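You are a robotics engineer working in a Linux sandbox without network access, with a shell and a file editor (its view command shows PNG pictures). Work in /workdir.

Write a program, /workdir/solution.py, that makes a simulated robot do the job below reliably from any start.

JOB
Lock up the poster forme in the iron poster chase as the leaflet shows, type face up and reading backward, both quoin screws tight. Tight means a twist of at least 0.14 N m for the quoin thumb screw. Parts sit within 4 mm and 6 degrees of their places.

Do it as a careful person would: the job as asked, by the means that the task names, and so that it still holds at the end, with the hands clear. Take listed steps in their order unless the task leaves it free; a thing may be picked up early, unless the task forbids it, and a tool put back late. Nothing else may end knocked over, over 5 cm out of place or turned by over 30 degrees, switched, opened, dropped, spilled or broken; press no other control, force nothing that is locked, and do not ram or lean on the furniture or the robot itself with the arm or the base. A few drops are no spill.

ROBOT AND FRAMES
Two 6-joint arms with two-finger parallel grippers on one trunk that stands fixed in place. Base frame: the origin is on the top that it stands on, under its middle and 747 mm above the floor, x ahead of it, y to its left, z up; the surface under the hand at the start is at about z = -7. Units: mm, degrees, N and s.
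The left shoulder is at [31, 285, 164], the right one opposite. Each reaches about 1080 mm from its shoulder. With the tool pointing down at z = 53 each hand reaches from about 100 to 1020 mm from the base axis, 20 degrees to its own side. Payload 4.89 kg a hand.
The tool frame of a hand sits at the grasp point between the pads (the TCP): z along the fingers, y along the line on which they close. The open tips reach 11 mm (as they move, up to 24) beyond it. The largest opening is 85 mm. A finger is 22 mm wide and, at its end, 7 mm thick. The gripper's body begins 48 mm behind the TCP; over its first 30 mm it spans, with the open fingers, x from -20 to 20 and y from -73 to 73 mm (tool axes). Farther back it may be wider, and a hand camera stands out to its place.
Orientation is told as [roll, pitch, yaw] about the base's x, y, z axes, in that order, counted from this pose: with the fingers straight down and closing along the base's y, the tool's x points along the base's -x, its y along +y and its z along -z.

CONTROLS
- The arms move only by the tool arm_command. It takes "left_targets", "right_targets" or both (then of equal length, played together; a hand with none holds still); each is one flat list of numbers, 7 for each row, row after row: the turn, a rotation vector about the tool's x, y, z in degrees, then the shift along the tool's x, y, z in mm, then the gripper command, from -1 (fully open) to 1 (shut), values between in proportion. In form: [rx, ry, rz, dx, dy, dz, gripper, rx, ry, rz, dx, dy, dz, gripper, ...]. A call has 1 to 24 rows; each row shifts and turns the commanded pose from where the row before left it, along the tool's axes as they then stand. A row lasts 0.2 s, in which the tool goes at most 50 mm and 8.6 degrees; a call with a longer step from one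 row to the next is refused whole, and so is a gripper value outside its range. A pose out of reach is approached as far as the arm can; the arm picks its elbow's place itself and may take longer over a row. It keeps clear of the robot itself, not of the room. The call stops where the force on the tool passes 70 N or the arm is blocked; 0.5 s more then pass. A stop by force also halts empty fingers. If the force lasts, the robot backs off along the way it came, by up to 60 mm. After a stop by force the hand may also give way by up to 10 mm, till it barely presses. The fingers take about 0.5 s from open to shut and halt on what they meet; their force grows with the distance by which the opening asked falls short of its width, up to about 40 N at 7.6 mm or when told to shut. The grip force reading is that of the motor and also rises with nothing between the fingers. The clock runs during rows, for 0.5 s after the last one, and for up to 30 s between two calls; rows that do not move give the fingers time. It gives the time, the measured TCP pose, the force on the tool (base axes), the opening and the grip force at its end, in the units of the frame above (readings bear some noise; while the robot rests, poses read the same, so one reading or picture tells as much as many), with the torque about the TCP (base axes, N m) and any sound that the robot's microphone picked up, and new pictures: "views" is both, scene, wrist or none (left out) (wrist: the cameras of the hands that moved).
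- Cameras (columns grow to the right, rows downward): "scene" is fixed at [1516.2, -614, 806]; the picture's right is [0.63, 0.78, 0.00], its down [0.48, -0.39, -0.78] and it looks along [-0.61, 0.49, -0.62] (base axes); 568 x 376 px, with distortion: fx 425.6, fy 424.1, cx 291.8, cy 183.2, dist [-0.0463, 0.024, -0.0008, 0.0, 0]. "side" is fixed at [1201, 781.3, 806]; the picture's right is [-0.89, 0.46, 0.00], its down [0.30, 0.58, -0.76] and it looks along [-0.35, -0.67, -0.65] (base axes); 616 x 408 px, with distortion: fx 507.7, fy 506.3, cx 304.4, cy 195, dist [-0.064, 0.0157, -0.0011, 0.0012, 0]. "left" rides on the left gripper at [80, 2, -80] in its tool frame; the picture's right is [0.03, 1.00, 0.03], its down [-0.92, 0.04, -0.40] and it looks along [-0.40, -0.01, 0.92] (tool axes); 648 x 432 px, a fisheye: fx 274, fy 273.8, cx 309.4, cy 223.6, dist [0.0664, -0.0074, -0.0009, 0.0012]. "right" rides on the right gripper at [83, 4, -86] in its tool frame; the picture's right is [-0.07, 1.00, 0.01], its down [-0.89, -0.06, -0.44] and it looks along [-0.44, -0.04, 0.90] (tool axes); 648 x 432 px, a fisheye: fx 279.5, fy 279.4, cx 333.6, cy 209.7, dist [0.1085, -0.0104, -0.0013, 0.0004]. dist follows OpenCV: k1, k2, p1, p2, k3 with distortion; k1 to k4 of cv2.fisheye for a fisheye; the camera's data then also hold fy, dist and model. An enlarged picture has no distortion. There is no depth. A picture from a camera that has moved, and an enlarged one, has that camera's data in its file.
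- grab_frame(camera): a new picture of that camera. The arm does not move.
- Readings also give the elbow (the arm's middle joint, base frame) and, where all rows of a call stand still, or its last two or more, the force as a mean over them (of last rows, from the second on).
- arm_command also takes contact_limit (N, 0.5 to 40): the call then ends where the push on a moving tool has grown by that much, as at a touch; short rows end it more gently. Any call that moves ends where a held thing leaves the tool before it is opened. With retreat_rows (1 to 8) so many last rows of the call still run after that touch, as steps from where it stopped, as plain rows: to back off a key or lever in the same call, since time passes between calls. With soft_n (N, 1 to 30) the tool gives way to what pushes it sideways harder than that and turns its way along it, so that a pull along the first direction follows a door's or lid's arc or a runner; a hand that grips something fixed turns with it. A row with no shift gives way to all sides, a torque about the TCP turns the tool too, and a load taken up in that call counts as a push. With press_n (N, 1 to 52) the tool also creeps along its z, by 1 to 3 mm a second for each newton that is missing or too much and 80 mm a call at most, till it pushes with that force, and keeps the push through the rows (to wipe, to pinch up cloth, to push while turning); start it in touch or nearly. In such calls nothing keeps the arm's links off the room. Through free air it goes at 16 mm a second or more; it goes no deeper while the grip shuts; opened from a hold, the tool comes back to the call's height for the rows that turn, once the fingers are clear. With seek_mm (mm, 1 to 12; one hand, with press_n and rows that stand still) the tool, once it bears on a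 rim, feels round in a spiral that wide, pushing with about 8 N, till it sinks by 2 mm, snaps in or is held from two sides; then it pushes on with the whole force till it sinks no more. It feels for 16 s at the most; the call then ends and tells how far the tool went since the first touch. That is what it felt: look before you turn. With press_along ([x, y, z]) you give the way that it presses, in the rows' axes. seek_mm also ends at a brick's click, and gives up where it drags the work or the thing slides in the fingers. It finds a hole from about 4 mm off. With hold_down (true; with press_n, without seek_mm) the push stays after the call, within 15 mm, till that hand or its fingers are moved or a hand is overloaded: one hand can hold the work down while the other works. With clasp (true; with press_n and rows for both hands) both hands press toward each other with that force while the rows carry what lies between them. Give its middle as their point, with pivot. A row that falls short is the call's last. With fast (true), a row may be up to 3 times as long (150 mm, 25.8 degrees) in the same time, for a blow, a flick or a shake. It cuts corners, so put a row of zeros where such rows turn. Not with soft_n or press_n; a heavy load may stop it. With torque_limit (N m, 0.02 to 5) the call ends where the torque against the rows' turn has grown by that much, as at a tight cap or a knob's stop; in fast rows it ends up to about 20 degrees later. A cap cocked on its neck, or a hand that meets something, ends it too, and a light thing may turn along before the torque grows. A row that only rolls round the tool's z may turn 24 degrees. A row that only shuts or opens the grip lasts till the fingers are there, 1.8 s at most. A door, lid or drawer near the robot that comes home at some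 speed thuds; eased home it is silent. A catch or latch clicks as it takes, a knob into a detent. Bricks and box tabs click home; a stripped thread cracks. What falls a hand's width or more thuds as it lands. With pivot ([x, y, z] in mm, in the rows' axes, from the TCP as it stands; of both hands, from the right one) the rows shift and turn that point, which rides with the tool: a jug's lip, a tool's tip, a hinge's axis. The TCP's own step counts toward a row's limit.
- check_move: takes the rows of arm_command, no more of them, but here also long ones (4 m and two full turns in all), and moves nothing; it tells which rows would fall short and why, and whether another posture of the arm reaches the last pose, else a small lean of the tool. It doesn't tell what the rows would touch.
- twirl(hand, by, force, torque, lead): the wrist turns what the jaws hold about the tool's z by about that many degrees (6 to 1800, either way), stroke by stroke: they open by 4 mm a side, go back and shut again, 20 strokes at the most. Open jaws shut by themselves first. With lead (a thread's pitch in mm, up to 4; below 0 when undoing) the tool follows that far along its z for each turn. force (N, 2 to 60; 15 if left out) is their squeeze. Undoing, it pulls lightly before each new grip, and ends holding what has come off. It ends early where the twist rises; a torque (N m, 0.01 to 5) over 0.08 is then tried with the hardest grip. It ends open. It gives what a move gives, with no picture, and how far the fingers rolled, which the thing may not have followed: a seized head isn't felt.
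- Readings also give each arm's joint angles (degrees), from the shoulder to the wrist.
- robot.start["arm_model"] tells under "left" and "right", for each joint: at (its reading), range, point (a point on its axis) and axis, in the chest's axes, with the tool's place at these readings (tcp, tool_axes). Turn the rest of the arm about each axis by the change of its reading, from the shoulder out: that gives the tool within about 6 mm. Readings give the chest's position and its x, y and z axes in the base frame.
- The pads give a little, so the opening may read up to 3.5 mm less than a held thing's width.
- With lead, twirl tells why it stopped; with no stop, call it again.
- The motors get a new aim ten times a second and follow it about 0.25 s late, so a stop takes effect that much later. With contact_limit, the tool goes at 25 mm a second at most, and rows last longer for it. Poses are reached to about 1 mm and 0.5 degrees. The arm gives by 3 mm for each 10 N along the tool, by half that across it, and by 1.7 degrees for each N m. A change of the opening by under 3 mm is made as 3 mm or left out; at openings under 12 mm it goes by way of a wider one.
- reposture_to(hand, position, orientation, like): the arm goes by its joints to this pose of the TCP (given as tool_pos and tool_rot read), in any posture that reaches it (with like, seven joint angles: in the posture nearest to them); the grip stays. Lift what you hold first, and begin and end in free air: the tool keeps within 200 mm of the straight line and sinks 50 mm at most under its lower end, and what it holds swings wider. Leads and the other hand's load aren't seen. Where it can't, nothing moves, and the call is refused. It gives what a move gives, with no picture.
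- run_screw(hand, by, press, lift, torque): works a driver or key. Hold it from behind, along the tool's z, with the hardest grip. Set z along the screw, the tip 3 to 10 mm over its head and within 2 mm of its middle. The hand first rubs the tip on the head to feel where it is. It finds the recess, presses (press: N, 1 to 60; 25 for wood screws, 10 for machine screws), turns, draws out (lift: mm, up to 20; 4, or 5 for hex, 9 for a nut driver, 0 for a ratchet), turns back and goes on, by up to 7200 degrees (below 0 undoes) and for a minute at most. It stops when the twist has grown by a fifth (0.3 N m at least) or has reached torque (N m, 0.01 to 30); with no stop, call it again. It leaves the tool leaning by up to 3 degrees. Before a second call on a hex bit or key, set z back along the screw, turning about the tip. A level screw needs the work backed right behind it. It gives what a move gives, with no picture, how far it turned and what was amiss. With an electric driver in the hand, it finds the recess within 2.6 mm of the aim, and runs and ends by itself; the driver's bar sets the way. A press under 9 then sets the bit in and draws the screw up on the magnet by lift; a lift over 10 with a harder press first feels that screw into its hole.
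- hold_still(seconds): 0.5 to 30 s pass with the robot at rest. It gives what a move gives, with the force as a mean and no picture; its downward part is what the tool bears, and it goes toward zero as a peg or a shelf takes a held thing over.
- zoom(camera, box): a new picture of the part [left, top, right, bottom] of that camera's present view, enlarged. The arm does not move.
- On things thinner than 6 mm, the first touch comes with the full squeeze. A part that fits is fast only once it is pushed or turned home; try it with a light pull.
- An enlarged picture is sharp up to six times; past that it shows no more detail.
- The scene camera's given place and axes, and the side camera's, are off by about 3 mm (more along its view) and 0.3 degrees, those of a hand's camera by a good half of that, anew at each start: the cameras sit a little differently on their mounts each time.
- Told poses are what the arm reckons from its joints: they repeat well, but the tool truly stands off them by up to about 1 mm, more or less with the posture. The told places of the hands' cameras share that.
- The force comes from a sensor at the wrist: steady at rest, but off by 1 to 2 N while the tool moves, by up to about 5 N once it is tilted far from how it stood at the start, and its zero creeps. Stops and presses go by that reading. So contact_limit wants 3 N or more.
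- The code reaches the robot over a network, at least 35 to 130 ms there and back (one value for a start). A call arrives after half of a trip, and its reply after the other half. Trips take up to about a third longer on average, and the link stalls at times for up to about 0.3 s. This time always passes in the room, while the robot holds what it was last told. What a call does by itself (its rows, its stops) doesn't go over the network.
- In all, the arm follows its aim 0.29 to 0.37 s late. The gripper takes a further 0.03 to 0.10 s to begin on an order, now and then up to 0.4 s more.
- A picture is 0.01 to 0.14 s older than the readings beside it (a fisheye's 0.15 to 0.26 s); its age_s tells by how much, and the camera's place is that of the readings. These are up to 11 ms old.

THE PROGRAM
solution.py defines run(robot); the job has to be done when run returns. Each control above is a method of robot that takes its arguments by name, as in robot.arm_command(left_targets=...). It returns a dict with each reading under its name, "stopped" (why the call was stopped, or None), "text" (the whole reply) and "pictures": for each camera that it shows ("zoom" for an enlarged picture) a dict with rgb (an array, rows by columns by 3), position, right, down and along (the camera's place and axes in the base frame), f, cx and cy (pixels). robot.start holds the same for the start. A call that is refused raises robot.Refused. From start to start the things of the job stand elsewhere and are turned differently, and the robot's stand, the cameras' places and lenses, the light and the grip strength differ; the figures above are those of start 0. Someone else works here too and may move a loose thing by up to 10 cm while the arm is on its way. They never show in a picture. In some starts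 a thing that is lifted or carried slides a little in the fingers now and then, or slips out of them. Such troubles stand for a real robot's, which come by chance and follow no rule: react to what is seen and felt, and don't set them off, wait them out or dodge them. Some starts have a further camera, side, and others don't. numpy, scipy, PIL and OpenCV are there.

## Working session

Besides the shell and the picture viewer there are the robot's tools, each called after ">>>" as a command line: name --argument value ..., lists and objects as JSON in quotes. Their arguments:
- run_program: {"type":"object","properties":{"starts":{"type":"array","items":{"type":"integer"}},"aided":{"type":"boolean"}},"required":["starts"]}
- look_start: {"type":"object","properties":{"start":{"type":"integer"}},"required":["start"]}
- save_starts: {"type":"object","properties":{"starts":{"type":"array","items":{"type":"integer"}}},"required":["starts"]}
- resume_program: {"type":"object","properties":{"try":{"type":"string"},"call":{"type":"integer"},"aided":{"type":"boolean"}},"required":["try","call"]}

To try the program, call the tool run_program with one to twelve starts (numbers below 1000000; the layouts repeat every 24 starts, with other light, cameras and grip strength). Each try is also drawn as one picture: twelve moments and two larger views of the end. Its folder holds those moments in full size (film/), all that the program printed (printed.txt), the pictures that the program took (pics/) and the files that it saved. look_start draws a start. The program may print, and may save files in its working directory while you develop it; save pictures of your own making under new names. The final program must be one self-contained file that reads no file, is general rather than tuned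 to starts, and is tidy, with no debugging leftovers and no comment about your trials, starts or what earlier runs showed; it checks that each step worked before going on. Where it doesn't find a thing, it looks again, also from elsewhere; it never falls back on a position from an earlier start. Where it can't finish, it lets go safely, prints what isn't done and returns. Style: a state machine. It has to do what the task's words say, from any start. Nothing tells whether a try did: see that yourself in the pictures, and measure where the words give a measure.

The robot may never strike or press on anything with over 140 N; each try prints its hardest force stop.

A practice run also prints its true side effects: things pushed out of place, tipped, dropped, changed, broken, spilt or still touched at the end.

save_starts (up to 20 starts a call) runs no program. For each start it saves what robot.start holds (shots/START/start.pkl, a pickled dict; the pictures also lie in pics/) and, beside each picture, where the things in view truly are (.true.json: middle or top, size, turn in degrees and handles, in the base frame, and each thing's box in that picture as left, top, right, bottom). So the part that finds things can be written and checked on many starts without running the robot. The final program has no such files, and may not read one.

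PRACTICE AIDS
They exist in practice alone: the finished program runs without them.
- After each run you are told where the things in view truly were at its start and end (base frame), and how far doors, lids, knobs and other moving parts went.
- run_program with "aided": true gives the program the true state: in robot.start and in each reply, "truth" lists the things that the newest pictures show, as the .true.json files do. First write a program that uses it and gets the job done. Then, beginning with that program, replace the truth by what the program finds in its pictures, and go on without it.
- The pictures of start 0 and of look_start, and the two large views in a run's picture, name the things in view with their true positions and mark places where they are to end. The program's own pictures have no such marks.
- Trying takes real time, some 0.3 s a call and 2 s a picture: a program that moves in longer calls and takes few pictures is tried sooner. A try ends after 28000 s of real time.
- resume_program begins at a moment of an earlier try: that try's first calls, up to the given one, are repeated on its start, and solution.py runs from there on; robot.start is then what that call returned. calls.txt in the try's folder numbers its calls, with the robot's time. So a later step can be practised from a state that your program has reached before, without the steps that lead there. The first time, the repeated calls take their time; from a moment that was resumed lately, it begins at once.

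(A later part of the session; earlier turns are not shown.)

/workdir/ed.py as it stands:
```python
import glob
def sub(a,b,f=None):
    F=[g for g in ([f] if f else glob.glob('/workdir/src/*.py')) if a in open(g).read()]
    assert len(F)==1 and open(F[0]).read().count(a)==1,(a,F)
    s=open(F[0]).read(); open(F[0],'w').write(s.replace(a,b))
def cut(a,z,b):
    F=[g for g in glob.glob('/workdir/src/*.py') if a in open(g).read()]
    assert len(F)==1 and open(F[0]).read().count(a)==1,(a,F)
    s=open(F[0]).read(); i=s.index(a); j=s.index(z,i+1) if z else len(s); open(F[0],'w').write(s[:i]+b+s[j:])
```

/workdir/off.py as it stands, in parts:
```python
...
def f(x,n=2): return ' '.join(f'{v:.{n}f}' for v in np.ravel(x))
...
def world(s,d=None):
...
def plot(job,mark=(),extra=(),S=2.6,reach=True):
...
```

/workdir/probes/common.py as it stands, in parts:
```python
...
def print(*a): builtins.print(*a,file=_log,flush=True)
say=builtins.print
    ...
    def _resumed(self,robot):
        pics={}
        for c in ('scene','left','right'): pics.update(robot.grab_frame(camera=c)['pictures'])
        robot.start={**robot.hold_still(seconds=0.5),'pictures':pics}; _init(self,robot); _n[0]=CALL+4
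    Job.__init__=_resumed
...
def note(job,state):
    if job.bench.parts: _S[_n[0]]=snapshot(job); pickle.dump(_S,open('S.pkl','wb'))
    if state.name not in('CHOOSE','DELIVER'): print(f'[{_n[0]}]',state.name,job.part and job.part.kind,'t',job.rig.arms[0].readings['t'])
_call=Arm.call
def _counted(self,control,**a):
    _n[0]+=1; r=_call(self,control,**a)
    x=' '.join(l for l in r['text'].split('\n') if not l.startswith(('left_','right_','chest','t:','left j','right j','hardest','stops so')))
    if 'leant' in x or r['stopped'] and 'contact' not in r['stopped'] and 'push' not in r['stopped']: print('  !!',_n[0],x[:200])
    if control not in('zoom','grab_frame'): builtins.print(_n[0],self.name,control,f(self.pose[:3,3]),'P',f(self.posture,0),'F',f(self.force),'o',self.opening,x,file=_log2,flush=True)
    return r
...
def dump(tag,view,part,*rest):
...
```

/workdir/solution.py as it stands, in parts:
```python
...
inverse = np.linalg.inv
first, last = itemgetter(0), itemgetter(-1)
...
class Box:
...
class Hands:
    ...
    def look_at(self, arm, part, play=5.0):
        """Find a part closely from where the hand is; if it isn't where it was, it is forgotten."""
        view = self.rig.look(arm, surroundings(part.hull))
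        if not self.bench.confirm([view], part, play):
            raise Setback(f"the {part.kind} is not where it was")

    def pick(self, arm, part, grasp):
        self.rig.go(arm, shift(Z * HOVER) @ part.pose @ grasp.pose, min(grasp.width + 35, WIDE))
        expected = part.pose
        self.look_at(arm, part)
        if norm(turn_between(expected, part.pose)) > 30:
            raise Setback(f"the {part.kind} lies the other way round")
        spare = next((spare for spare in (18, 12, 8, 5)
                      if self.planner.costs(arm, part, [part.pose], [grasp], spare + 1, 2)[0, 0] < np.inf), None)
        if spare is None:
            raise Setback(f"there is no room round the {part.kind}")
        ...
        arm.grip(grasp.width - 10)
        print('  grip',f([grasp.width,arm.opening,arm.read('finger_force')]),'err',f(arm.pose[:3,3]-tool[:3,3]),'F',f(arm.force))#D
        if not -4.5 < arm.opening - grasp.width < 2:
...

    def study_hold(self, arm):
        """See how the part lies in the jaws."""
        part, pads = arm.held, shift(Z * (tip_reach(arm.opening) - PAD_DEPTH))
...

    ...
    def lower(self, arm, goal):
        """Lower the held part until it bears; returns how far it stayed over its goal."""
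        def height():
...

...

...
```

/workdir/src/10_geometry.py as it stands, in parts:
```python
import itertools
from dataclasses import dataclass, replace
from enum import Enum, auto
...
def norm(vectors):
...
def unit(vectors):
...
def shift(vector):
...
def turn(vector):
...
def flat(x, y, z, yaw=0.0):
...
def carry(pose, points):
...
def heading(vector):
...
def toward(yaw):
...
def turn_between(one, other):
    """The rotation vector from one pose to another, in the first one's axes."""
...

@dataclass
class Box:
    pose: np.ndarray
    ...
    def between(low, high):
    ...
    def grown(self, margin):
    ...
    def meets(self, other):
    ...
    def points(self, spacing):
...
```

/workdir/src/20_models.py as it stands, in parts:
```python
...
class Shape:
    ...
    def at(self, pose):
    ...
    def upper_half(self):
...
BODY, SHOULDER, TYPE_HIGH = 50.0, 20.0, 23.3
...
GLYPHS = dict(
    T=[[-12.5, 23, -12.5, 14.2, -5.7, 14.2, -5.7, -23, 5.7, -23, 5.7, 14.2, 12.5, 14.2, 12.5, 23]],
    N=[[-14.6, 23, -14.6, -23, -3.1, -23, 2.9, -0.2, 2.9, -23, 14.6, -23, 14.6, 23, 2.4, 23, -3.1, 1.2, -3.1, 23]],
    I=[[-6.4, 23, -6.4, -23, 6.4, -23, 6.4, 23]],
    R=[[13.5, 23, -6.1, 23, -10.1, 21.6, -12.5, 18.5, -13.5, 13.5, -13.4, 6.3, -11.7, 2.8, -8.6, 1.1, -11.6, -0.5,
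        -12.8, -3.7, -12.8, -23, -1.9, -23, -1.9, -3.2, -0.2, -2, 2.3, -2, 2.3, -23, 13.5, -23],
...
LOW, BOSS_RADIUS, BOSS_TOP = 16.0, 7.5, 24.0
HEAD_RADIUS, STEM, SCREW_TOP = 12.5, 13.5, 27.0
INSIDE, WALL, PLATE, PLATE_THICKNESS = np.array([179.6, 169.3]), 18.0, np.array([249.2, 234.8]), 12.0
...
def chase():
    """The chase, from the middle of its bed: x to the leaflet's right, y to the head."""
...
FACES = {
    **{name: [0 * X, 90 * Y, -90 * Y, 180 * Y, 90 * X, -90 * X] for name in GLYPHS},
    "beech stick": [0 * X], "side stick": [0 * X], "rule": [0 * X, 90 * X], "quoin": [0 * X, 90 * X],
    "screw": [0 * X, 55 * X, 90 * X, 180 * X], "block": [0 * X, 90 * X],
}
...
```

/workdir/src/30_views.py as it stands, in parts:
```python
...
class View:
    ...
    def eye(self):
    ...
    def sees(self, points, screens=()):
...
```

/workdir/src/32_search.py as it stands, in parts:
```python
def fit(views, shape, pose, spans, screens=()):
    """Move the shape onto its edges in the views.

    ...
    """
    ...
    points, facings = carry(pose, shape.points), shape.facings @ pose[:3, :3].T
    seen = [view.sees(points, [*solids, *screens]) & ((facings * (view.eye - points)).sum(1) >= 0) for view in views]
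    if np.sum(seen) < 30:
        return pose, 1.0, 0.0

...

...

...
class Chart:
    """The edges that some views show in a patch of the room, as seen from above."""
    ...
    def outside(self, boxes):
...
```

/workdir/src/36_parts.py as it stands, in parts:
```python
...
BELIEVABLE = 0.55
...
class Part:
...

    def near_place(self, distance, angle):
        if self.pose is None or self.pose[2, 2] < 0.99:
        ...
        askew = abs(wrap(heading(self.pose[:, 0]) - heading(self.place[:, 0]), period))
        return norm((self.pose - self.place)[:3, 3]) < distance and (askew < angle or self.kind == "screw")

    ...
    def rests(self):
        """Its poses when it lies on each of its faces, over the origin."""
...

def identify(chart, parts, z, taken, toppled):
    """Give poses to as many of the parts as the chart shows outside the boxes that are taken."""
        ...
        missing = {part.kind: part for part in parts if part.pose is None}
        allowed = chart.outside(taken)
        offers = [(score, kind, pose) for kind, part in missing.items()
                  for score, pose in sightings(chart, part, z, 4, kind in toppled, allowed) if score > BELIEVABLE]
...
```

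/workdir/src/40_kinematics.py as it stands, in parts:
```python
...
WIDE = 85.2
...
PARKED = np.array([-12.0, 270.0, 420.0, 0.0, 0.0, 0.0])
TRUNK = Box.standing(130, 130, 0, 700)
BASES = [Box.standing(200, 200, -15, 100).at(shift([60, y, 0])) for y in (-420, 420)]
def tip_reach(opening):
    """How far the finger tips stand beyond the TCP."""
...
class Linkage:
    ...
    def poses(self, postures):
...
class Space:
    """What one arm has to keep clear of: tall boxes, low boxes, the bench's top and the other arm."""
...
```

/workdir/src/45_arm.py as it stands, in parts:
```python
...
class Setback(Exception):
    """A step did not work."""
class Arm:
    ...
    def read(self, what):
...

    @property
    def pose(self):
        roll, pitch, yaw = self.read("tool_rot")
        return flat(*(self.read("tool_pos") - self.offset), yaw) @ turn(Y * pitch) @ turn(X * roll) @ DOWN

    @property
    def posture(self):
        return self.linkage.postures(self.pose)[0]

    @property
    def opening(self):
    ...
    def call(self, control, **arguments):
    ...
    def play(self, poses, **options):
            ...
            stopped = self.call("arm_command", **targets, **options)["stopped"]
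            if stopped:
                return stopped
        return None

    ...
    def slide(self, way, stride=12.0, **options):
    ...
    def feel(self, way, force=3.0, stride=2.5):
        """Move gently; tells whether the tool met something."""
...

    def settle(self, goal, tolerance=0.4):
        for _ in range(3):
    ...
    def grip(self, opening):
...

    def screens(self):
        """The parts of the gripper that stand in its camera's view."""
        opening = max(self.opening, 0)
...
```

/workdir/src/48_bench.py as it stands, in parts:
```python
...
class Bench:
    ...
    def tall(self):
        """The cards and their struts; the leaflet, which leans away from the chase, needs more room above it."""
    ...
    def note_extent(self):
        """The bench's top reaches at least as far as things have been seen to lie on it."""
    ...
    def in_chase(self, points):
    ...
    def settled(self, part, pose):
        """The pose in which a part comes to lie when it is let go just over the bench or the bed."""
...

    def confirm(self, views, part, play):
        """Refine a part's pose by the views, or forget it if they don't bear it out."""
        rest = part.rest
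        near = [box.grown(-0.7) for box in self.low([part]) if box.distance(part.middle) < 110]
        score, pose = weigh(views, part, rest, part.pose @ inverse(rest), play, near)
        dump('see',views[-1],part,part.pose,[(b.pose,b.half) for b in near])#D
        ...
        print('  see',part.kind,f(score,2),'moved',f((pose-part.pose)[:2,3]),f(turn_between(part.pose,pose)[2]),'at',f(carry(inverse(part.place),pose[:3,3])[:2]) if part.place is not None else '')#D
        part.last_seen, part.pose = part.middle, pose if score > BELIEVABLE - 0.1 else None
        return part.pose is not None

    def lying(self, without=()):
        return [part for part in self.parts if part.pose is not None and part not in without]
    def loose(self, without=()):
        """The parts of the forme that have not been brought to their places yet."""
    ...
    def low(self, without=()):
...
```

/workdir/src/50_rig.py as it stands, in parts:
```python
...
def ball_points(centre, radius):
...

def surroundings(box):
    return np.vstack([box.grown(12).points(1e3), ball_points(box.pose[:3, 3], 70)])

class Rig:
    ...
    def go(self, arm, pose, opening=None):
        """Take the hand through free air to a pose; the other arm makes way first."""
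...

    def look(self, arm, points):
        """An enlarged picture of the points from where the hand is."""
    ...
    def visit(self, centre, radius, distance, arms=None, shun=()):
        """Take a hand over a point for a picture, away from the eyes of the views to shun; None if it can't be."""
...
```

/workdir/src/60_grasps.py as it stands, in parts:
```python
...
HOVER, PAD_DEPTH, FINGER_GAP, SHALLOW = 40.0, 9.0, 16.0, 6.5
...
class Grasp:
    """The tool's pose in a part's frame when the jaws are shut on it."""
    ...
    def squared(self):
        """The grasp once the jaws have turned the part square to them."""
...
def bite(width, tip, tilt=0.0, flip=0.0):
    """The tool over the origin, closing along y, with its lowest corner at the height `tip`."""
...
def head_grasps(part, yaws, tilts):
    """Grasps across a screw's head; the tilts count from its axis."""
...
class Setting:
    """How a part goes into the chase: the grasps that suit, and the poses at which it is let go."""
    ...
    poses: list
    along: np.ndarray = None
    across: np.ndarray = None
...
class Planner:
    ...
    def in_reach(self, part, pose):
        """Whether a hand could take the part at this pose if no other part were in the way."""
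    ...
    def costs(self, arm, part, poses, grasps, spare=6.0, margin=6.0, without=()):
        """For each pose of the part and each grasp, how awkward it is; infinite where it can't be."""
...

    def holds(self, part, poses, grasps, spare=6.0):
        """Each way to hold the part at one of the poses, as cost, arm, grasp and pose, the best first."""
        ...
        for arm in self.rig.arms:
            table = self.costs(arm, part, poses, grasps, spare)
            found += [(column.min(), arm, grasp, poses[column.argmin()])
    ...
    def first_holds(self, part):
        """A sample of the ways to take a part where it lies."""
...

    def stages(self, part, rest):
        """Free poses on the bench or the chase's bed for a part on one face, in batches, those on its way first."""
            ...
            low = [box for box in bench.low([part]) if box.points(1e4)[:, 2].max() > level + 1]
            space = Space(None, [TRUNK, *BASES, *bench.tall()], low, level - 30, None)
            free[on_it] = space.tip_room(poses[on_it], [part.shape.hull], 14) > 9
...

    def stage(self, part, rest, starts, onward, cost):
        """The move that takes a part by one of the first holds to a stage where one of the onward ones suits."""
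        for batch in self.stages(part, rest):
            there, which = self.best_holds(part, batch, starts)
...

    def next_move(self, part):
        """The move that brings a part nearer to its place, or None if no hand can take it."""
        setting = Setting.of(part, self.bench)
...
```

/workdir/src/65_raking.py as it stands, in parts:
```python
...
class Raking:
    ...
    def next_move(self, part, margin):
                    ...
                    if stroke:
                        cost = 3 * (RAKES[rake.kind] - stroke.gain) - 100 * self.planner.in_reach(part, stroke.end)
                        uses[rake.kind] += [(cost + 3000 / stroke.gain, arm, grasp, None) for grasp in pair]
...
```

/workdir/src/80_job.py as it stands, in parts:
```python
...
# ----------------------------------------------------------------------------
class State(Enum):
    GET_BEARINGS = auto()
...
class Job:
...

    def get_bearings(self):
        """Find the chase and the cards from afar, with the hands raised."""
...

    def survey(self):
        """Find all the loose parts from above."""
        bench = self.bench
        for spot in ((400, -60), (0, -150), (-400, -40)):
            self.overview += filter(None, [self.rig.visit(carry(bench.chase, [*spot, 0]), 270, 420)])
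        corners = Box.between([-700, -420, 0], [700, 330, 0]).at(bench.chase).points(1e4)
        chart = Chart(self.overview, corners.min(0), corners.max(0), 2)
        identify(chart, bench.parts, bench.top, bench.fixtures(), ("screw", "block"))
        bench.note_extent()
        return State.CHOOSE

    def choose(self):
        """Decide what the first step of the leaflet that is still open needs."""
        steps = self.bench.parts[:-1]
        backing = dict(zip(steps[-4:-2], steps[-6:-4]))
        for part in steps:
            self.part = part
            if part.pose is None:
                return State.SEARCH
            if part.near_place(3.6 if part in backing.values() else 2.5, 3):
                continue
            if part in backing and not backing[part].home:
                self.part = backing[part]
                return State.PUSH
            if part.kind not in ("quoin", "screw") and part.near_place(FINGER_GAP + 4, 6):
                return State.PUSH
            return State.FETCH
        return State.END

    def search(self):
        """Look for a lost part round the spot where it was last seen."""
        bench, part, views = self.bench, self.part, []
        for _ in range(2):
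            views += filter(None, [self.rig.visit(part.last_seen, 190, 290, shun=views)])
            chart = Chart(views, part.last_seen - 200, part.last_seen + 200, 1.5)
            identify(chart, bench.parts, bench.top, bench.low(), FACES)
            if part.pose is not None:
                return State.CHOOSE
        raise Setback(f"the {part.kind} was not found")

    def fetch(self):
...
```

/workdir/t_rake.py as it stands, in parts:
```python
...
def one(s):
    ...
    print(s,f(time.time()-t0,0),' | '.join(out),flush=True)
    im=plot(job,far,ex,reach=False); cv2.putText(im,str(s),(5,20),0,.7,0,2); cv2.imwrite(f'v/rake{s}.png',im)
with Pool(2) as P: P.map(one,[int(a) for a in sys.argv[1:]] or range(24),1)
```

View /workdir/v/a.png

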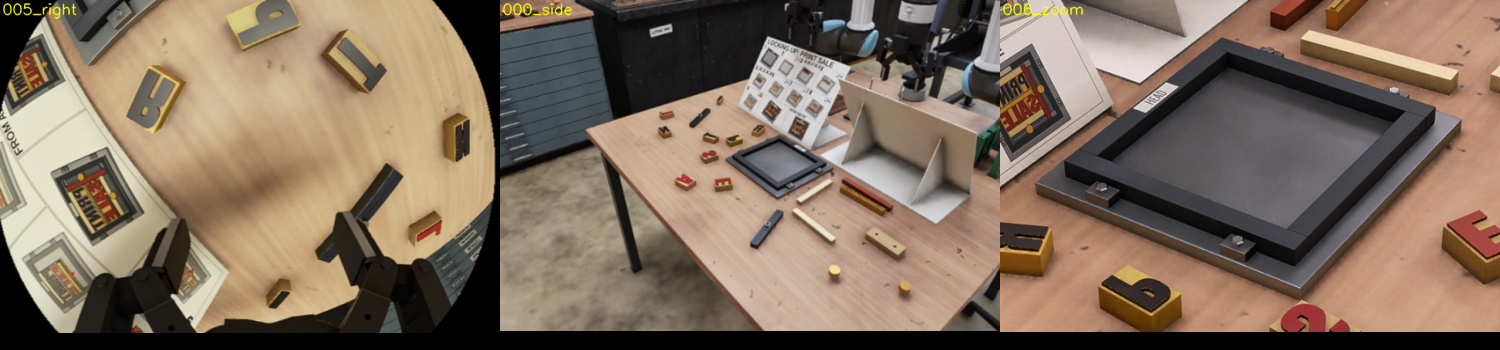

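```bash
cd /workdir && cat > src/70_skills.py <<'E'


# ----------------------------------------------------------------------------
# Handling a part: taking it, putting it down, pushing it, screwing it tight
# ----------------------------------------------------------------------------
TIGHT, TWIST = 0.14, 0.22


class Hands:
    def __init__(self, rig, planner):
        self.rig, self.planner, self.bench = rig, planner, rig.bench

    def look_at(self, arm, part, play=5.0):
        """Find a part closely from where the hand is; if it isn't where it was, it is forgotten."""
        view = self.rig.look(arm, surroundings(part, part.pose))
        if self.bench.shows(view, part) and not self.bench.confirm([view], part, play):
            raise Setback(f"the {part.name} is not where it was")

    def pick(self, arm, part, grasp):
        self.rig.go(arm, shift(Z * HOVER) @ part.pose @ grasp.pose, min(grasp.width + 35, WIDE))
        expected = part.pose
        self.look_at(arm, part)
        if norm(turn_between(expected, part.pose)) > 30:
            raise Setback(f"the {part.name} lies the other way round")
        spare = next((spare for spare in ((10, 7, 5) if any(grasp.lean) else (18, 12, 8, 5))
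                      if self.planner.costs(arm, part, [part.pose], [grasp], spare + 1, 2)[0, 0] < np.inf), None)
        if spare is None:
            raise Setback(f"there is no room round the {part.name}")
        tool = part.pose @ grasp.pose
        arm.asked = grasp.width + spare
        arm.settle(shift(Z * (np.ptp(part.hull.points(1e3)[:, 2]) + 6)) @ tool, 0.7)
        if arm.feel_to(tool, 5, 4):
            raise Setback(f"the fingers met something beside the {part.name}")
        arm.grip(grasp.width + 3)
        arm.grip(grasp.width - 10)
        print('  grip',f([grasp.width,arm.opening,arm.read('finger_force')]),'err',f(arm.pose[:3,3]-tool[:3,3]),'F',f(arm.force),'lean',f(norm(np.array(grasp.lean,float)),0))#D
        if not -4.5 < arm.opening - grasp.width < 2 + norm(np.array(grasp.lean)) / 6:
            raise Setback(f"the jaws did not shut on the {part.name}")
        arm.held, arm.hold = part, inverse(arm.pose) @ tool @ inverse(grasp.squared.pose)
        arm.gripped, part.home = min(arm.opening, grasp.width), False
        arm.slide(Z * HOVER, 14)
        self.study_hold(arm)

    def study_hold(self, arm):
        """See how the part lies in the jaws."""
        part, pads = arm.held, shift(Z * (tip_reach(arm.opening) - PAD_DEPTH))
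        view = self.rig.look(arm, surroundings(part, arm.pose @ arm.hold), at_load=True)
        shape, tries = part.shape.at(inverse(pads) @ arm.hold), []
        for play, bonus, pitch in ((1, 0.08, 0), (3, 0, 0), (7, 0, 0), (7, -0.05, -16), (7, -0.05, 16)):
            moved = arm.pose @ pads @ turn(Y * pitch)
            fine = dict(x=0.7, y=0.7) if part.kind == "screw" else dict(x=0.7, y=0.7, ry=1, rx=1, rz=1.5)
            for spans in (dict(x=play, z=0.8 * play, ry=1.3 * play), fine):
                moved, _, support = fit([view], shape, moved, spans)
            tries.append((support + bonus, inverse(arm.pose) @ moved @ inverse(pads) @ arm.hold))
        dump('hold',view,part,arm.pose@pads,inverse(pads)@arm.hold); before=arm.hold#D
        support, hold = max(tries, key=first)
        d=inverse(pads)@hold@inverse(before)@pads; print('  hold',f(d[:3,3]),'r',f(turn_between(np.eye(4),d)),f([t[0] for t in tries],2))#D
        if support < 0.4:
            raise Setback(f"the {part.name} lies askew in the jaws")
        arm.hold = hold

    def let_go(self, arm, spare=5.0):
        part, arm.held = arm.held, None
        part.pose = self.bench.settled(part, arm.pose @ arm.hold)
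        arm.grip(arm.opening + spare)
        arm.slide(Z * HOVER, 10)

    def carry_over(self, arm, above):
        """Bring the held part to a pose in free air, allowing for how it lies in the jaws."""
        self.rig.go(arm, above @ inverse(arm.hold))
        self.study_hold(arm)
        arm.settle(above @ inverse(arm.hold))

    def lower(self, arm, goal, beyond=3.0):
        """Lower the held part until it bears; returns how far it stayed over its goal."""
        def height():
            return (arm.pose @ arm.hold)[2, 3] - goal[2, 3]

        if not arm.feel_to(shift(Z * 3) @ goal @ inverse(arm.hold), 4, 4):
            arm.feel(Z * -(height() + beyond), 3, 1.2)
        print('  lowered',f(height()),'off',f(carry(inverse(goal),(arm.pose@arm.hold)[:3,3])),'F',f(arm.force))#D
        return height()

    def put_aside(self, move):
        self.carry_over(move.arm, shift(Z * HOVER) @ move.goal)
        if self.lower(move.arm, move.goal) > 7:
            raise Setback(f"something is in the way of the {move.part.name}")
        self.let_go(move.arm, 12)

    def put_in(self, move):
        arm, part, setting = move.arm, move.part, move.setting
        for nudge in setting.nudges:
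            goal = shift(part.place[:3, :2] @ nudge) @ move.goal
            self.carry_over(arm, shift(Z * (HOVER - setting.drop)) @ goal)
            if not (arm.feel_to(goal @ inverse(arm.hold)) if setting.drop else self.lower(arm, goal) > 5):
                break
            arm.slide(Z * 20)
        else:
            raise Setback(f"the {part.name} does not go down into the chase")
        if setting.slid:
            arm.slide(Z * 1.0)
            arm.feel(part.place[:3, 0] * -(5 + nudge[0]), 3, 1.0)
            print('  slid',f(carry(inverse(part.place),(arm.pose@arm.hold)[:3,3])),'F',f(arm.force))#D
        self.let_go(arm)
        self.look_at(arm, part, 3)

    def seat(self, move):
        """Stand a screw in its boss, where it sinks as far as the thread."""
        arm, part = move.arm, move.part
        self.carry_over(arm, shift(Z * 14) @ move.goal)
        if self.lower(arm, move.goal, 10) > -5:
            arm.play([arm.pose] * 3, press_n=4, seek_mm=3, press_along=(-arm.pose[2, :3]).tolist())
        sunk = carry(inverse(part.place), (arm.pose @ arm.hold)[:3, 3])
        print('  sunk',f(sunk))#D
        if not -11 < sunk[2] < -4.5 or norm(sunk[:2]) > 6:
            raise Setback("the screw did not enter its hole")
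        self.let_go(arm, 12)
        part.pose = part.place @ shift(Z * -self.bench.scale * FREE_DEPTH)
        self.look_at(arm, part, 3)

    def tighten(self, part):
        """Run a screw down, and try it with more than the twist that counts as tight."""
        holds = self.planner.holds(part, [part.pose], head_grasps(part, range(0, 180, 15), [0]), margin=1)
        if not holds:
            raise Setback("no hand can get over the screw")
        _, arm, grasp, _ = holds[0]
        self.rig.go(arm, shift(Z * HOVER) @ part.pose @ grasp.pose, grasp.width + 25)
        self.look_at(arm, part, 3)
        aim, start = part.pose @ grasp.pose, part.pose
        arm.asked = grasp.width + 10
        arm.settle(shift(Z * 16) @ aim)
        if arm.feel_to(aim):
            raise Setback("the fingers met something beside the screw")
        for count in range(1, 7):
            reply = arm.call("twirl", hand=arm.name, by=720, torque=TWIST, lead=self.bench.scale * PITCH)
            print('  twirl',reply['stopped'],reply.get('fingers rolled'),f((arm.pose-aim)[:3,3]),arm.opening)#D
            depth = min(2 * PITCH * count, STEM + (start - part.place)[2, 3] / self.bench.scale)
            part.pose = shift(Z * -self.bench.scale * depth) @ start
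            arm.asked = grasp.width + 10
            arm.slide((part.pose @ grasp.pose - arm.pose)[:3, 3])
            if reply["stopped"] and self.bears_twist(arm, grasp.width):
                part.pose, part.home = shift(Z * (part.place[2, 3] - self.bench.scale * STEM - start[2, 3])) @ start, True
                break
        arm.slide(Z * HOVER)
        if not part.home:
            raise Setback("the screw does not come tight")

    def bears_twist(self, arm, width):
        """Whether the screw between the jaws resists a twist safely over the one that counts as tight."""
        def twist():
            return np.mean([arm.call("hold_still", seconds=0.5)[f"{arm.name}_moment"][2] for _ in range(2)])

        slack, found = twist(), 0.0
        arm.grip(width - 10)
        for _ in range(8 * (arm.opening > width - 4.5)):
            arm.play([arm.pose @ turn(Z * 2.5)])
            found = twist() - slack
            print('  twist',f(found,3),f(arm.posture[5]),arm.opening)#D
            if found > (TIGHT + TWIST) / 2:
                break
        arm.grip(width + 10)
        return found > (TIGHT + TWIST) / 2

    def push(self, part, way, short=0.0):
        """Push a part in the chase until it bears, or until it is `short` of its place."""
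        arm, pose, opening, length = self.planner.push(part, way)
        self.rig.go(arm, shift(Z * HOVER) @ pose, opening)
        arm.settle(shift(Z * 24) @ pose, 0.6)
        if arm.feel_to(pose, 4, 3):
            raise Setback(f"the fingers met something behind the {part.name}")
        start = arm.pose
        touched = arm.feel(way * (length - short if short else length + 3), 6, 1.6)
        print('  pushed',touched,'open',opening,f([length,way@(arm.pose-start)[:3,3]]),'F',f(arm.force))#D
        part.pose = shift(way * (way @ (part.place - part.pose)[:3, 3] - short)) @ part.pose
        part.home = touched or not short
        arm.slide(way * -min(way @ (arm.pose - start)[:3, 3], 7), 4)
        arm.slide(Z * HOVER)
        arm.grip(60)
        self.look_at(arm, part, 3)

    def sweep(self, stroke):
        """Make a stroke with the rake or the shut fingers; where the part has gone is then to be seen."""
        arm, part, start = stroke.arm, stroke.part, stroke.start
        if arm.held:
            rake = start @ arm.hold
            self.carry_over(arm, shift(Z * HOVER) @ rake)
            start = rake @ inverse(arm.hold)
        else:
            self.rig.go(arm, shift(Z * HOVER) @ start, 0.0)
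        expected = part.middle
        self.look_at(arm, part)
        start = shift(part.middle - expected) @ start
        if arm.feel_to(start, 3, 4):
            raise Setback(f"something is in the way beside the {part.name}")
        arm.feel(stroke.way, 10, 5)
        print('  swept',part.kind,arm.name,arm.held and arm.held.kind,f([stroke.gain,norm(stroke.way)],0),'err',f(arm.pose[:3,3]-start[:3,3]-stroke.way),'to',f([*stroke.end[:2,3],heading(stroke.end[:,0])],0))#D
        arm.slide(unit(stroke.way) * -6, 4)
        part.pose = stroke.end
        part.forget()
        arm.slide(Z * HOVER)
E
cat > e.py <<'E'
from ed import *
sub('HEAD_RADIUS, STEM, SCREW_TOP = 12.5, 13.5, 27.0','HEAD_RADIUS, STEM, SCREW_TOP, FREE_DEPTH, PITCH = 12.4, 13.5, 27.0, 6.9, 1.0')
sub('''    @property
    def hull(self):
        return self.shape.hull.at(self.pose)''','''    @property
    def name(self):
        return f"letter {self.kind}" if self.kind in GLYPHS else self.kind

    @property
    def hull(self):
        return self.shape.hull.at(self.pose)''')
sub('''    def near_place(self, distance, angle):''','''    def forget(self):
        self.last_seen, self.pose, self.home = self.middle, None, False

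    def near_place(self, distance, angle):''')
sub('''        return norm((self.pose - self.place)[:3, 3]) < distance and (askew < angle or self.kind == "screw")''','''        x, y, z = (self.pose - self.place)[:3, 3]
        return np.hypot(x, y) < distance and z < 3 and (askew < angle or self.kind == "screw")''')
sub('''        part.last_seen, part.pose = part.middle, pose if score > BELIEVABLE - 0.1 else None
        return part.pose is not None''','''        if score > BELIEVABLE - 0.1:
            part.pose = pose
        else:
            part.forget()
        return part.pose is not None''')
sub('''    def confirm(self, views, part, play):''','''    def neighbours(self, part):
        return [box.grown(-0.7) for box in self.low([part]) if box.distance(part.middle) < 110]

    def shows(self, view, part, share=0.3):
        """Whether enough of a part's top is in sight."""
        return view.sees(carry(part.pose @ inverse(part.rest), part.shape.at(part.rest).upper_half().points)).mean() > share

    def confirm(self, views, part, play):''')
sub('''        rest = part.rest
        near = [box.grown(-0.7) for box in self.low([part]) if box.distance(part.middle) < 110]
''','''        rest, near = part.rest, self.neighbours(part)
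''')
sub('''    def screens(self):
        return [one''','''    @property
    def steps(self):
        return [part for part in self.parts if part.place is not None]

    def locks(self):
        """For the foot and the side: the stick, the quoin behind it and the quoin's screw."""
        return [self.steps[-6::2], self.steps[-5::2]]

    def screens(self):
        return [one''')
sub('''def surroundings(box):
    return np.vstack([box.grown(12).points(1e3), ball_points(box.pose[:3, 3], 70)])''','''def surroundings(part, pose):
    """What a close picture of a part takes in; a screw's is wider, so that its knurls don't show."""
    box = part.shape.hull.at(pose)
    return np.vstack([box.grown(12).points(1e3), ball_points(box.pose[:3, 3], 130 if part.kind == "screw" else 70)])''')
sub('''    def look(self, arm, points):''','''    def look(self, arm, points, at_load=False):''')
sub('''points))
        view.screens += self.bench.screens()
''','''points))
        view.screens += [*self.bench.screens(), *(box.grown(2).at(arm.pose) for box in arm.load if not at_load)]
''')
sub('''    def settle(self, goal''','''    def feel_to(self, goal, force=3.0, stride=2.5):
        """Move gently to where a pose is; tells whether the tool was held up on the way."""
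        self.feel((goal - self.pose)[:3, 3], force, stride)
        return norm((goal - self.pose)[:3, 3]) > 3

    def settle(self, goal''')
sub('''            if stopped:
                return stopped
        return None''','''            if self.held and self.opening < self.gripped - 3.5:
                part, self.held = self.held, None
                part.pose = self.pose @ self.hold
                part.forget()
                raise Setback(f"the {part.name} has slipped out of the jaws")
            if stopped:
                return stopped
        return None''')
cut('''    along: np.ndarray = None''','''@dataclass
class Move''','''    nudges: tuple = ((0, 0),)  # shifts to try in turn if it doesn't go down
    slid: bool = False
    drop: float = 0.0

    @staticmethod
    def of(part, bench):
        """Most parts are slid along their row in the jaws, a finger's room off, to be pushed across it later.

        The last two sticks have no such room and are let go just over it; a quoin is held by its boss.
        """
        (_, width, height), scale = 2 * part.shape.solids[0].half, bench.scale
        tilts, offsets, yaws, spins, tip = (0, -9, 9, -18, 18, -27, 27), (0, -12, 12), (0,), (0, 180), 2.5
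        nudges, slid, drop, start = ((0, 0), (2.5, 0), (6, 0)), True, 0.0, [2.5, -FINGER_GAP, 0]
        if part.kind in GLYPHS:
            offsets, spins = (0, -5, 5), (0, 180) if part.kind == "I" else (0,)
        elif part.kind == "quoin":
            width, tip, slid, start = 2 * scale * BOSS_RADIUS, height + 1.2, False, 0 * X
            tilts, offsets, yaws = (0, -6, 6), (0,), (0, 90)
            nudges = ((0, 0), (0, -0.9), (0, 0.9), (-1, 0), (1, 0))
        elif part.kind == "screw":
            grasps = head_grasps(part, range(0, 180, 30), (0, -15, 15, -30, 30, -45, 45, -55, 55))
            return Setting(grasps, [part.place @ turn(Z * spin) for spin in range(0, 360, 20)])
        elif part in map(first, bench.locks()):
            tip, slid = height - SHALLOW, False
            drop = scale * TYPE_HIGH + 1.2 - tip
            nudges, start = ((0, 0), (1, -2)), [1.0 * (part.kind == "beech stick"), -2.5, drop]
        grasps = [Grasp(turn(Z * yaw) @ shift(X * offset) @ bite(width, tip, tilt, flip), width,
                        abs(tilt) + abs(offset) + yaw / 6)
                  for yaw, offset, tilt, flip in itertools.product(yaws, offsets, tilts, (0, 180))]
        return Setting(grasps, [part.place @ flat(*start, spin) for spin in spins], nudges, slid, drop)


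''')
sub('''    def holds(self, part, poses, grasps, spare=6.0):''','''    def holds(self, part, poses, grasps, spare=6.0, margin=6.0):''')
sub('''self.costs(arm, part, poses, grasps, spare)''','''self.costs(arm, part, poses, grasps, spare, margin)''')
sub('''    def stages(self, part, rest):''','''    def stages(self, part, rest, shun):''')
sub('''            space = Space(None, [TRUNK, *BASES, *bench.tall()], low, level - 30, None)''','''            space = Space(None, [TRUNK, *BASES, *bench.tall(), *shun], low, level - 30, None)''')
sub('''onward, cost):''','''onward=(), cost=0.0, shun=()):''')
sub('self.stages(part, rest):','self.stages(part, rest, shun):')
sub('''    def next_move(self, part):
        """The move that brings''','''    def lay_down(self, arm):
        """A move that frees a hand of what it holds, or None."""
        part = arm.held
        held = [(0.0, arm, Grasp(inverse(arm.hold), arm.gripped, 0.0), None)]
        return next(filter(None, (self.stage(part, rest, held) for rest in part.rests())), None)

    def make_room(self, part):
        """A move that takes the nearest of the loose parts round this one away, or None."""
        def distance(other):
            return part.hull.distance(other.hull.points(10)).min()

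        for other in sorted(self.bench.loose([part]), key=distance):
            holds = self.first_holds(other) if distance(other) < 110 and other.kind != "screw" else []
            move = holds and self.stage(other, other.rest, holds, shun=[part.hull.grown(130)])
            if move:
                return move
        return None

    def next_move(self, part):
        """The move that brings''')
sub('cost = 3 * (RAKES[rake.kind] - stroke.gain) - 100 * self.planner.in_reach(part, stroke.end)','cost = 12 * RAKES[rake.kind] - 2 * stroke.gain - 250 * self.planner.in_reach(part, stroke.end)')
cut('''class State(Enum):''','''    def get_bearings''','''PATIENCE, MOST_STATES = 9, 500


class State(Enum):
    GET_BEARINGS = auto()
    MEASURE_CHASE = auto()
    SURVEY = auto()
    CHOOSE = auto()
    SEARCH = auto()
    RAKE = auto()
    PLAN = auto()
    FETCH = auto()
    DELIVER = auto()
    PUSH = auto()
    TIGHTEN = auto()
    INSPECT = auto()
    RECOVER = auto()
    LEAVE = auto()
    END = auto()


class Job:
    """Each state is the method of its name, which returns the next state."""

    def __init__(self, robot):
        self.bench = Bench()
        self.rig = Rig(robot, self.bench)
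        self.planner = Planner(self.rig)
        self.raking = Raking(self.planner)
        self.hands = Hands(self.rig, self.planner)
        self.wide = []
        self.part, self.move = None, None
        self.step, self.inspected = 0, None
        self.margin = 8.0
        self.setbacks = Counter()

    def run(self, state=State.GET_BEARINGS):
        for count in itertools.count():
            note(self,state)#D
            try:
                state = getattr(self, state.name.lower())()
            except Setback as setback:
                print(f"Setback: {setback}.")
                self.setbacks[self.step] += 1
                state = State.RECOVER
            if state is State.END:
                return
            if self.setbacks[self.step] > PATIENCE or count > MOST_STATES:
                state = State.LEAVE

    @property
    def busy_arm(self):
        return next((arm for arm in self.rig.arms if arm.held), None)

''')
sub('from dataclasses','from collections import Counter\nfrom contextlib import suppress\nfrom dataclasses')
cut('''    def survey(self):''',None,'''    def survey(self):
        """Find all the loose parts from above."""
        bench, views = self.bench, []
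        for spot in ((400, -60), (0, -150), (-400, -40)):
            views += filter(None, [self.rig.visit(carry(bench.chase, [*spot, 0]), 270, 420)])
        corners = Box.between([-700, -420, 0], [700, 330, 0]).at(bench.chase).points(1e4)
        identify(Chart(views, corners.min(0), corners.max(0), 2), bench.parts, bench.top, bench.low(), ("screw", "block"))
        bench.note_extent()
        return State.CHOOSE

    def choose(self):
        """Decide what the first step of the leaflet that is still open needs."""
        bench = self.bench
        self.part = next((part for part in bench.steps if part.pose is None), None)
        if self.part:
            return State.SEARCH
        if self.busy_arm:
            return State.RAKE
        backing = {quoin: stick for stick, quoin, _ in bench.locks()}
        for _, quoin, screw in bench.locks():
            screw.place[:2, 3] = (quoin.pose if quoin.near_place(4, 6) else quoin.place)[:2, 3]
        for self.step, self.part in enumerate(bench.steps):
            part = self.part
            if part.near_place(3.3 if part.home or part in backing.values() else 2.5, 3):
                continue
            if part.kind in ("quoin", "screw") and self.inspected != part.kind:
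                return State.INSPECT
            if part in backing and not backing[part].home:
                self.part = backing[part]
                return State.PUSH
            if part.kind not in ("quoin", "screw") and part.near_place(FINGER_GAP + 4, 6):
                return State.PUSH
            return State.RAKE if self.wanted_nearer() else State.PLAN
        self.part = next((screw for _, _, screw in bench.locks() if not screw.home), None)
        if self.part:
            return State.TIGHTEN
        return State.LEAVE if self.inspected == "all" else State.INSPECT

    def wanted_nearer(self):
        """The parts out of reach that are needed now, or after the last sticks have gone into the chase."""
        bench = self.bench
        needed = bench.steps[self.step:] if self.step >= len(bench.steps) - 6 else [bench.steps[self.step]]
        handy = Counter(part.kind for part in bench.loose() if self.planner.in_reach(part, part.pose))
        lacking = Counter(part.kind for part in needed) - handy
        return [part for part in bench.loose() if part.kind in lacking and not self.planner.in_reach(part, part.pose)]

    def search(self):
        """Look for a lost part: round the spot where it was last seen, and then all over the bench."""
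        bench, part = self.bench, self.part
        spots = [carry(bench.chase, [x, y, 0]) for y in (-200, 70) for x in (-480, -240, 0, 240, 480)]
        if part.last_seen is not None:
            spots = [part.last_seen] * 2 + sorted(spots, key=lambda spot: norm(spot - part.last_seen))
        views = []
        for spot in spots:
            spot = np.array([*spot[:2], bench.top])
            view = self.rig.visit(spot, 190, 290, shun=views)
            if view:
                views.append(view)
                bench.take_stock(view, spot, [arm.held for arm in self.rig.arms])
            if part.pose is not None:
                print('  found',f([*part.pose[:3,3],heading(part.pose[:,0])],0),f(part.pose[2,2],2))#D
                return State.CHOOSE
        self.setbacks[self.step] += 3
        raise Setback(f"the {part.name} was not found")

    def rake(self):
        """Bring parts into reach, one stroke at a time; get a rake if the fingers won't do."""
        arm, wanted = self.busy_arm, self.wanted_nearer()
        if arm:
            far = [part for part in self.bench.loose([arm.held, *wanted]) if not self.planner.in_reach(part, part.pose)]
            for part in (*wanted, *far):
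                stroke = self.raking.stroke(arm, part, arm.held, arm.hold, self.margin - 1.5)
                if stroke and (part in wanted or stroke.gain > 35):
                    self.hands.sweep(stroke)
                    return State.CHOOSE
            return self.free_hand(arm)
        for part in wanted:
            stroke = self.raking.nudge(part)
            if stroke:
                self.hands.sweep(stroke)
                return State.CHOOSE
        for self.margin in (8.0, 3.0):
            moves = itertools.chain((self.raking.next_move(part, self.margin) for part in wanted),
                                    map(self.planner.make_room, wanted))
            self.move = next(filter(None, moves), None)
            if self.move:
                return State.FETCH
        self.setbacks[self.step] += 3
        raise Setback(f"the {wanted[0].name} is out of reach")

    def free_hand(self, arm):
        self.move = self.planner.lay_down(arm)
        if self.move is None:
            raise Setback(f"there is nowhere to put the {arm.held.name} down")
        return State.DELIVER

    def plan(self):
        """Find the next move of the part, or of its twin if that is easier; failing that, make room round it."""
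        part = self.part
        self.move = self.planner.next_move(part)
        for twin in [other for other in self.bench.loose([part]) if other.kind == part.kind]:
            part.pose, twin.pose = twin.pose, part.pose
            move = self.planner.next_move(part)
            if move and (self.move is None or move.cost < self.move.cost):
                self.move = move
            else:
                part.pose, twin.pose = twin.pose, part.pose
        self.move = self.move or self.planner.make_room(part)
        if self.move:
            return State.FETCH
        stroke = self.raking.nudge(part)
        if stroke is None:
            raise Setback(f"no hand can take the {part.name}")
        self.hands.sweep(stroke)
        return State.CHOOSE

    def fetch(self):
        print(' ',self.move.part.kind,self.move.arm.name,f([self.move.cost,self.move.grasp.cost],0),'in' if self.move.setting else 'rake' if self.move.goal is None else 'stage')#D
        self.hands.pick(self.move.arm, self.move.part, self.move.grasp)
        return State.CHOOSE if self.move.goal is None else State.DELIVER

    def deliver(self):
        if not self.move.setting:
            self.hands.put_aside(self.move)
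        elif self.move.part.kind == "screw":
            self.hands.seat(self.move)
        else:
            self.hands.put_in(self.move)
        return State.CHOOSE

    def push(self):
        """Push the part across its row or along it; the side stick leaves the foot quoin some room at first."""
        part, ((_, foot_quoin, _), (side_stick, _, _)) = self.part, self.bench.locks()
        x, y, _ = carry(inverse(part.place), part.pose[:3, 3])
        if abs(x) > max(1.5, -y):
            self.hands.push(part, -np.sign(x) * part.place[:3, 0], 0.1 * (part is side_stick))
            part.home = False
        else:
            early = part is side_stick and not foot_quoin.near_place(4, 6)
            self.hands.push(part, part.place[:3, 1], 1.8 * early)
        return State.CHOOSE

    def tighten(self):
        self.hands.tighten(self.part)
        return State.CHOOSE

    def inspect(self):
        """Check all that lies in the chase."""
        bench, views = self.bench, []
        for _ in range(2):
            views += filter(None, [self.rig.visit(bench.chase[:3, 3], 120, 200, shun=views)])
        for part in bench.lying():
            if bench.in_chase(part.middle):
                bench.confirm(views, part, 3)
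        self.inspected = self.part.kind if self.part else "all"
        return State.CHOOSE

    def recover(self):
        """Lift the hands clear, and put down what they hold."""
        for arm in self.rig.arms:
            if not arm.held and arm.asked < arm.opening - 3:
                arm.grip(arm.opening + 6)
            if arm.pose[2, 3] < self.bench.top + 75:
                arm.slide(Z * HOVER)
        if not self.bench.parts:
            return State.GET_BEARINGS
        if not self.bench.lying():
            return State.SURVEY
        self.inspected = None
        return self.free_hand(self.busy_arm) if self.busy_arm else State.CHOOSE

    def leave(self):
        """Let go, take the hands away, and tell what is not done."""
        for arm in sorted(self.rig.arms, key=lambda one: one.pose[2, 3]):
            with suppress(Setback):
                if arm.held:
                    arm.feel(Z * (self.bench.top - arm.pose[2, 3]), 3, 4)
                    self.hands.let_go(arm, 12)
                elif arm.asked < arm.opening - 3:
                    arm.grip(arm.opening + 6)
                arm.slide(Z * HOVER)
                self.rig.go(arm, arm.linkage.poses(PARKED)[0], WIDE)
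        undone = [f"the {part.name} is not in its place" for part in self.bench.steps if not part.near_place(4, 6)]
        undone += ["a screw is not tight" for part in self.bench.steps if part.kind == "screw" and not part.home]
        if not self.bench.steps:
            undone = ["the chase was not found"]
        print(f"Not done: {'; '.join(undone)}." if undone else "The forme is locked up.")
        say(f"Not done: {undone[0]}" if undone else "locked", dict(self.setbacks))#D
        return State.END


def run(robot):
    Job(robot).run()
''')
E
python e.py
cat > t_job.py <<'E'
from off import *
import off
from multiprocessing import Pool
cv2.setNumThreads(1)
off.note=off.say=lambda *a:None
def one(s):
    job=world(s%24); b=job.bench; out=[]; t0=time.time(); rng=np.random.default_rng(s); P=job.planner
    off.print=lambda *a: out.append('<'+a[0][:60]+'>') if a[0].startswith(('Set','Not')) else None
    def scatter(p,c,r):
        while True:
            T=flat(*(c[:2]+rng.uniform(.4,1)*r*toward(rng.uniform(0,360))[:2]),b.top,rng.uniform(0,360) if p.pose is None else heading(p.pose[:,0])+rng.uniform(-20,20))
            if not any(p.shape.hull.grown(8).at(T).meets(x) for x in b.low([p])+BASES) and min(norm(T[:2,3]-[60,y]) for y in(420,-420))<1075: p.pose=T; return
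    for p in b.steps:
        if p.pose is None: scatter(p,carry(b.chase,[400,-40,0]),150)
    if s>=24:
        for i in rng.choice(17,5,replace=False): scatter(b.steps[i],b.steps[i].middle,90)
    b.note_extent()
    class H:
        def pick(s,arm,p,g): arm.held,arm.hold,arm.gripped=p,inverse(g.squared.pose),g.width; out.append(p.kind[:2]+':'+arm.name[0]+'~'*any(g.lean))
        def put_aside(s,m): m.arm.held=None; m.part.pose=m.goal; out[-1]+='b' if b.in_chase(m.part.middle) else '_'
        def put_in(s,m):
            m.arm.held=None; m.part.pose=shift(-2.5*m.setting.slid*m.part.place[:3,0])@m.goal; out.pop()
        def seat(s,m): m.arm.held=None; m.part.pose=m.part.place@shift(-7*Z); out.pop()
        def tighten(s,p):
            if not P.holds(p,[p.pose],head_grasps(p,range(0,180,15),[0]),margin=1): out.append('<NOTWIRL>')
            p.home=True
        def push(s,p,way,short=0): P.push(p,way); p.pose=shift(way*(way@(p.place-p.pose)[:3,3]-short))@p.pose; p.home=not short
        def sweep(s,k): k.part.pose=k.end; out.append(f'({k.part.kind[:2]}{k.gain:.0f})')
    job.hands=H()
    def inspect(): job.inspected=job.part.kind if job.part else 'all'; return State.CHOOSE
    job.inspect=inspect; job.leave=job.recover=lambda:State.END; off.MOST_STATES=220
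    job.run(); ok=all(p.near_place(4,6) for p in b.steps)
    print(s,'ok' if ok else 'FAIL',f(time.time()-t0,0),' '.join(out)[:400],flush=True)
    if not ok: cv2.imwrite(f'v/rake{s}.png',plot(job,[p for p in b.loose() if not P.in_reach(p,p.pose)])); pickle.dump([p.pose for p in b.parts],open(f'v/fail{s}.pkl','wb'))
with Pool(2) as P: P.map(one,[int(a) for a in sys.argv[1:]] or range(24),1)
E
rm v/rake*; export OMP_NUM_THREADS=1 OPENBLAS_NUM_THREADS=1; time timeout 570 python t_job.py
```

```text
multiprocessing.pool.RemoteTraceback: 
"""
Traceback (most recent call last):
  File "/workdir/t_job.py", line 32, in one
    job.run(); ok=all(p.near_place(4,6) for p in b.steps)
    ~~~~~~~^^
  File "<string>", line 1968, in run
  File "<string>", line 1986, in get_bearings
  File "<string>", line 962, in slide
  File "<string>", line 959, in straight
  File "<string>", line 944, in play
  File "<string>", line 932, in call
AttributeError: 'Fake' object has no attribute 'arm_command'
"""

The above exception was the direct cause of the following exception:

Traceback (most recent call last):
  File "/workdir/t_job.py", line 35, in <module>
    with Pool(2) as P: P.map(one,[int(a) for a in sys.argv[1:]] or range(24),1)
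                       ~~~~~^^^^^^^^^^^^^^^^^^^^^^^^^^^^^^^^^^^^^^^^^^^^^^^^^^^
AttributeError: 'Fake' object has no attribute 'arm_command'

real	0m0.977s
user	0m0.781s
sys	0m0.247s
```

```bash
cd /workdir && cat > e.py <<'E'
from ed import *
sub('''    def lying(self, without=()):''','''    def take_stock(self, view, spot, held):
        """Check the parts that a view shows round a spot, and look there for those that are lost."""
        for part in self.lying(held):
            if not self.in_chase(part.middle) and norm(part.middle - spot) < 170 and self.shows(view, part, 0.9):
                self.confirm([view], part, 5)
        chart = Chart([view], spot - 230, spot + 230, 1.5)
        identify(chart, self.parts, self.top, self.low(held), FACES)
        bed = self.chase[2, 3]
        taken = [box for box in self.low(held) if box.pose[2, 3] > bed]
        identify(chart, self.parts, bed, taken, FACES, self.in_chase(chart.points(bed)))

    def lying(self, without=()):''')
sub('def identify(chart, parts, z, taken, toppled):','def identify(chart, parts, z, taken, toppled, within=True):')
sub('allowed = chart.outside(taken)\n','allowed = chart.outside(taken) & within\n')
E
python e.py; sed -i 's/job.run(); ok/job.run(State.CHOOSE); ok/' t_job.py; sed -i "s/not in('CHOOSE','DELIVER')/not in('CHOOSE','DELIVER','FETCH')/; s/and 'push' not in r\['stopped'\]/and 'as was asked' not in r['stopped']/" probes/common.py
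export OMP_NUM_THREADS=1 OPENBLAS_NUM_THREADS=1; time timeout 575 python t_job.py
```

```text
1 FAIL 24 A:r_ be:r (qu90)_
2 FAIL 31 ru:l_ S:r_ be:r (qu119) (qu76)_
3 FAIL 45 be:lb ru:l_ A:r_ si:r (qu47) (qu62) (qu97)_ be:l_ be:l_ be:r_
0 FAIL 110 be:lb si:lb si:r (I22) (I26) (I10) (I10) (I25)_ I:r_ si:r_ si:r (R99) (R22) (P96)_ R:r_ ru:l_ si:r (P36)_ P:lb E:r_ L:r_ be:l~_
4 FAIL 31 be:r_ N:rb I:r~_ ru:l_ si:l_ si:r (L51)_ L:r_ (qu25) be:l_
6 FAIL 4 be:lb <Setback: no hand can get the beech stick to its place.>
5 FAIL 47 ru:l~_ be:l (E87)_ E:r_ be:l_ be:r (A6) (A79) (A18)_ A:l_ S:r_
8 FAIL 36 be:lb be:lb be:r (T93) (N59) (S36)b <Setback: no hand can get the T to its place.>
9 FAIL 10 
10 FAIL 13 ru:r~_
11 FAIL 32 be:l_ si:l_ si:r (I73) (L107) (be61)b <Setback: no hand can get the I to its place.>
12 FAIL 50 be:lb be:l (T96) (ru42) (ru39) (qu53)_ R:r_ P:r_ ru:l~b si:r (E122)_
13 FAIL 5 be:lb <Setback: no hand can get the beech stick to its place.>
14 FAIL 3 be:lb <Setback: no hand can get the beech stick to its place.>
15 FAIL 12 
16 FAIL 27 (N6) N:r_ si:r (I86)_ be:r_
17 FAIL 29 be:l~b I:r_ si:l~_ si:l (be121)_
18 FAIL 43 be:r_ ru:lb L:r_ qu:l (be126) (be56) (be16) (sc97)_ (be26)
19 FAIL 3 be:rb <Setback: no hand can get the beech stick to its place.>
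7 FAIL 333 P:r_ ru:l_ L:r_ si:l (qu14)_ si:l_ si:r (qu33) (qu8) (qu21) (qu41)_ be:l~_ be:l_ be:l_ be:l_ be:l_ be:l_ be:l_ be:l_ be:l_ be:l_ be:l_ be:l_ be:l_ be:l_ be:l_ be:l_ be:l_ be:l_ be:l_ be:l_ be:l_ be:l_ be:l_ be:l_ be:l_ be:l_ be:l_ be:l_ be:l_
21 FAIL 8 be:l_ be:l_ be:lb <Setback: no hand can get the beech stick to its place.>
20 FAIL 37 be:lb si:r (R39) (ru110) (A89)_ R:r_ A:r_ qu:l_ qu:l (be81)_ be:l~_
23 FAIL 27 be:rb (P96) P:r_ ru:l_ (si48) si:l (be67) (sc19) (sc30)_ be:l~_
22 FAIL 44 si:l (P25)_ P:rb ru:l_ si:l_ si:r (E74)_ S:r_ be:r~_
real	9m0.021s
user	17m16.933s
sys	0m17.739s
```

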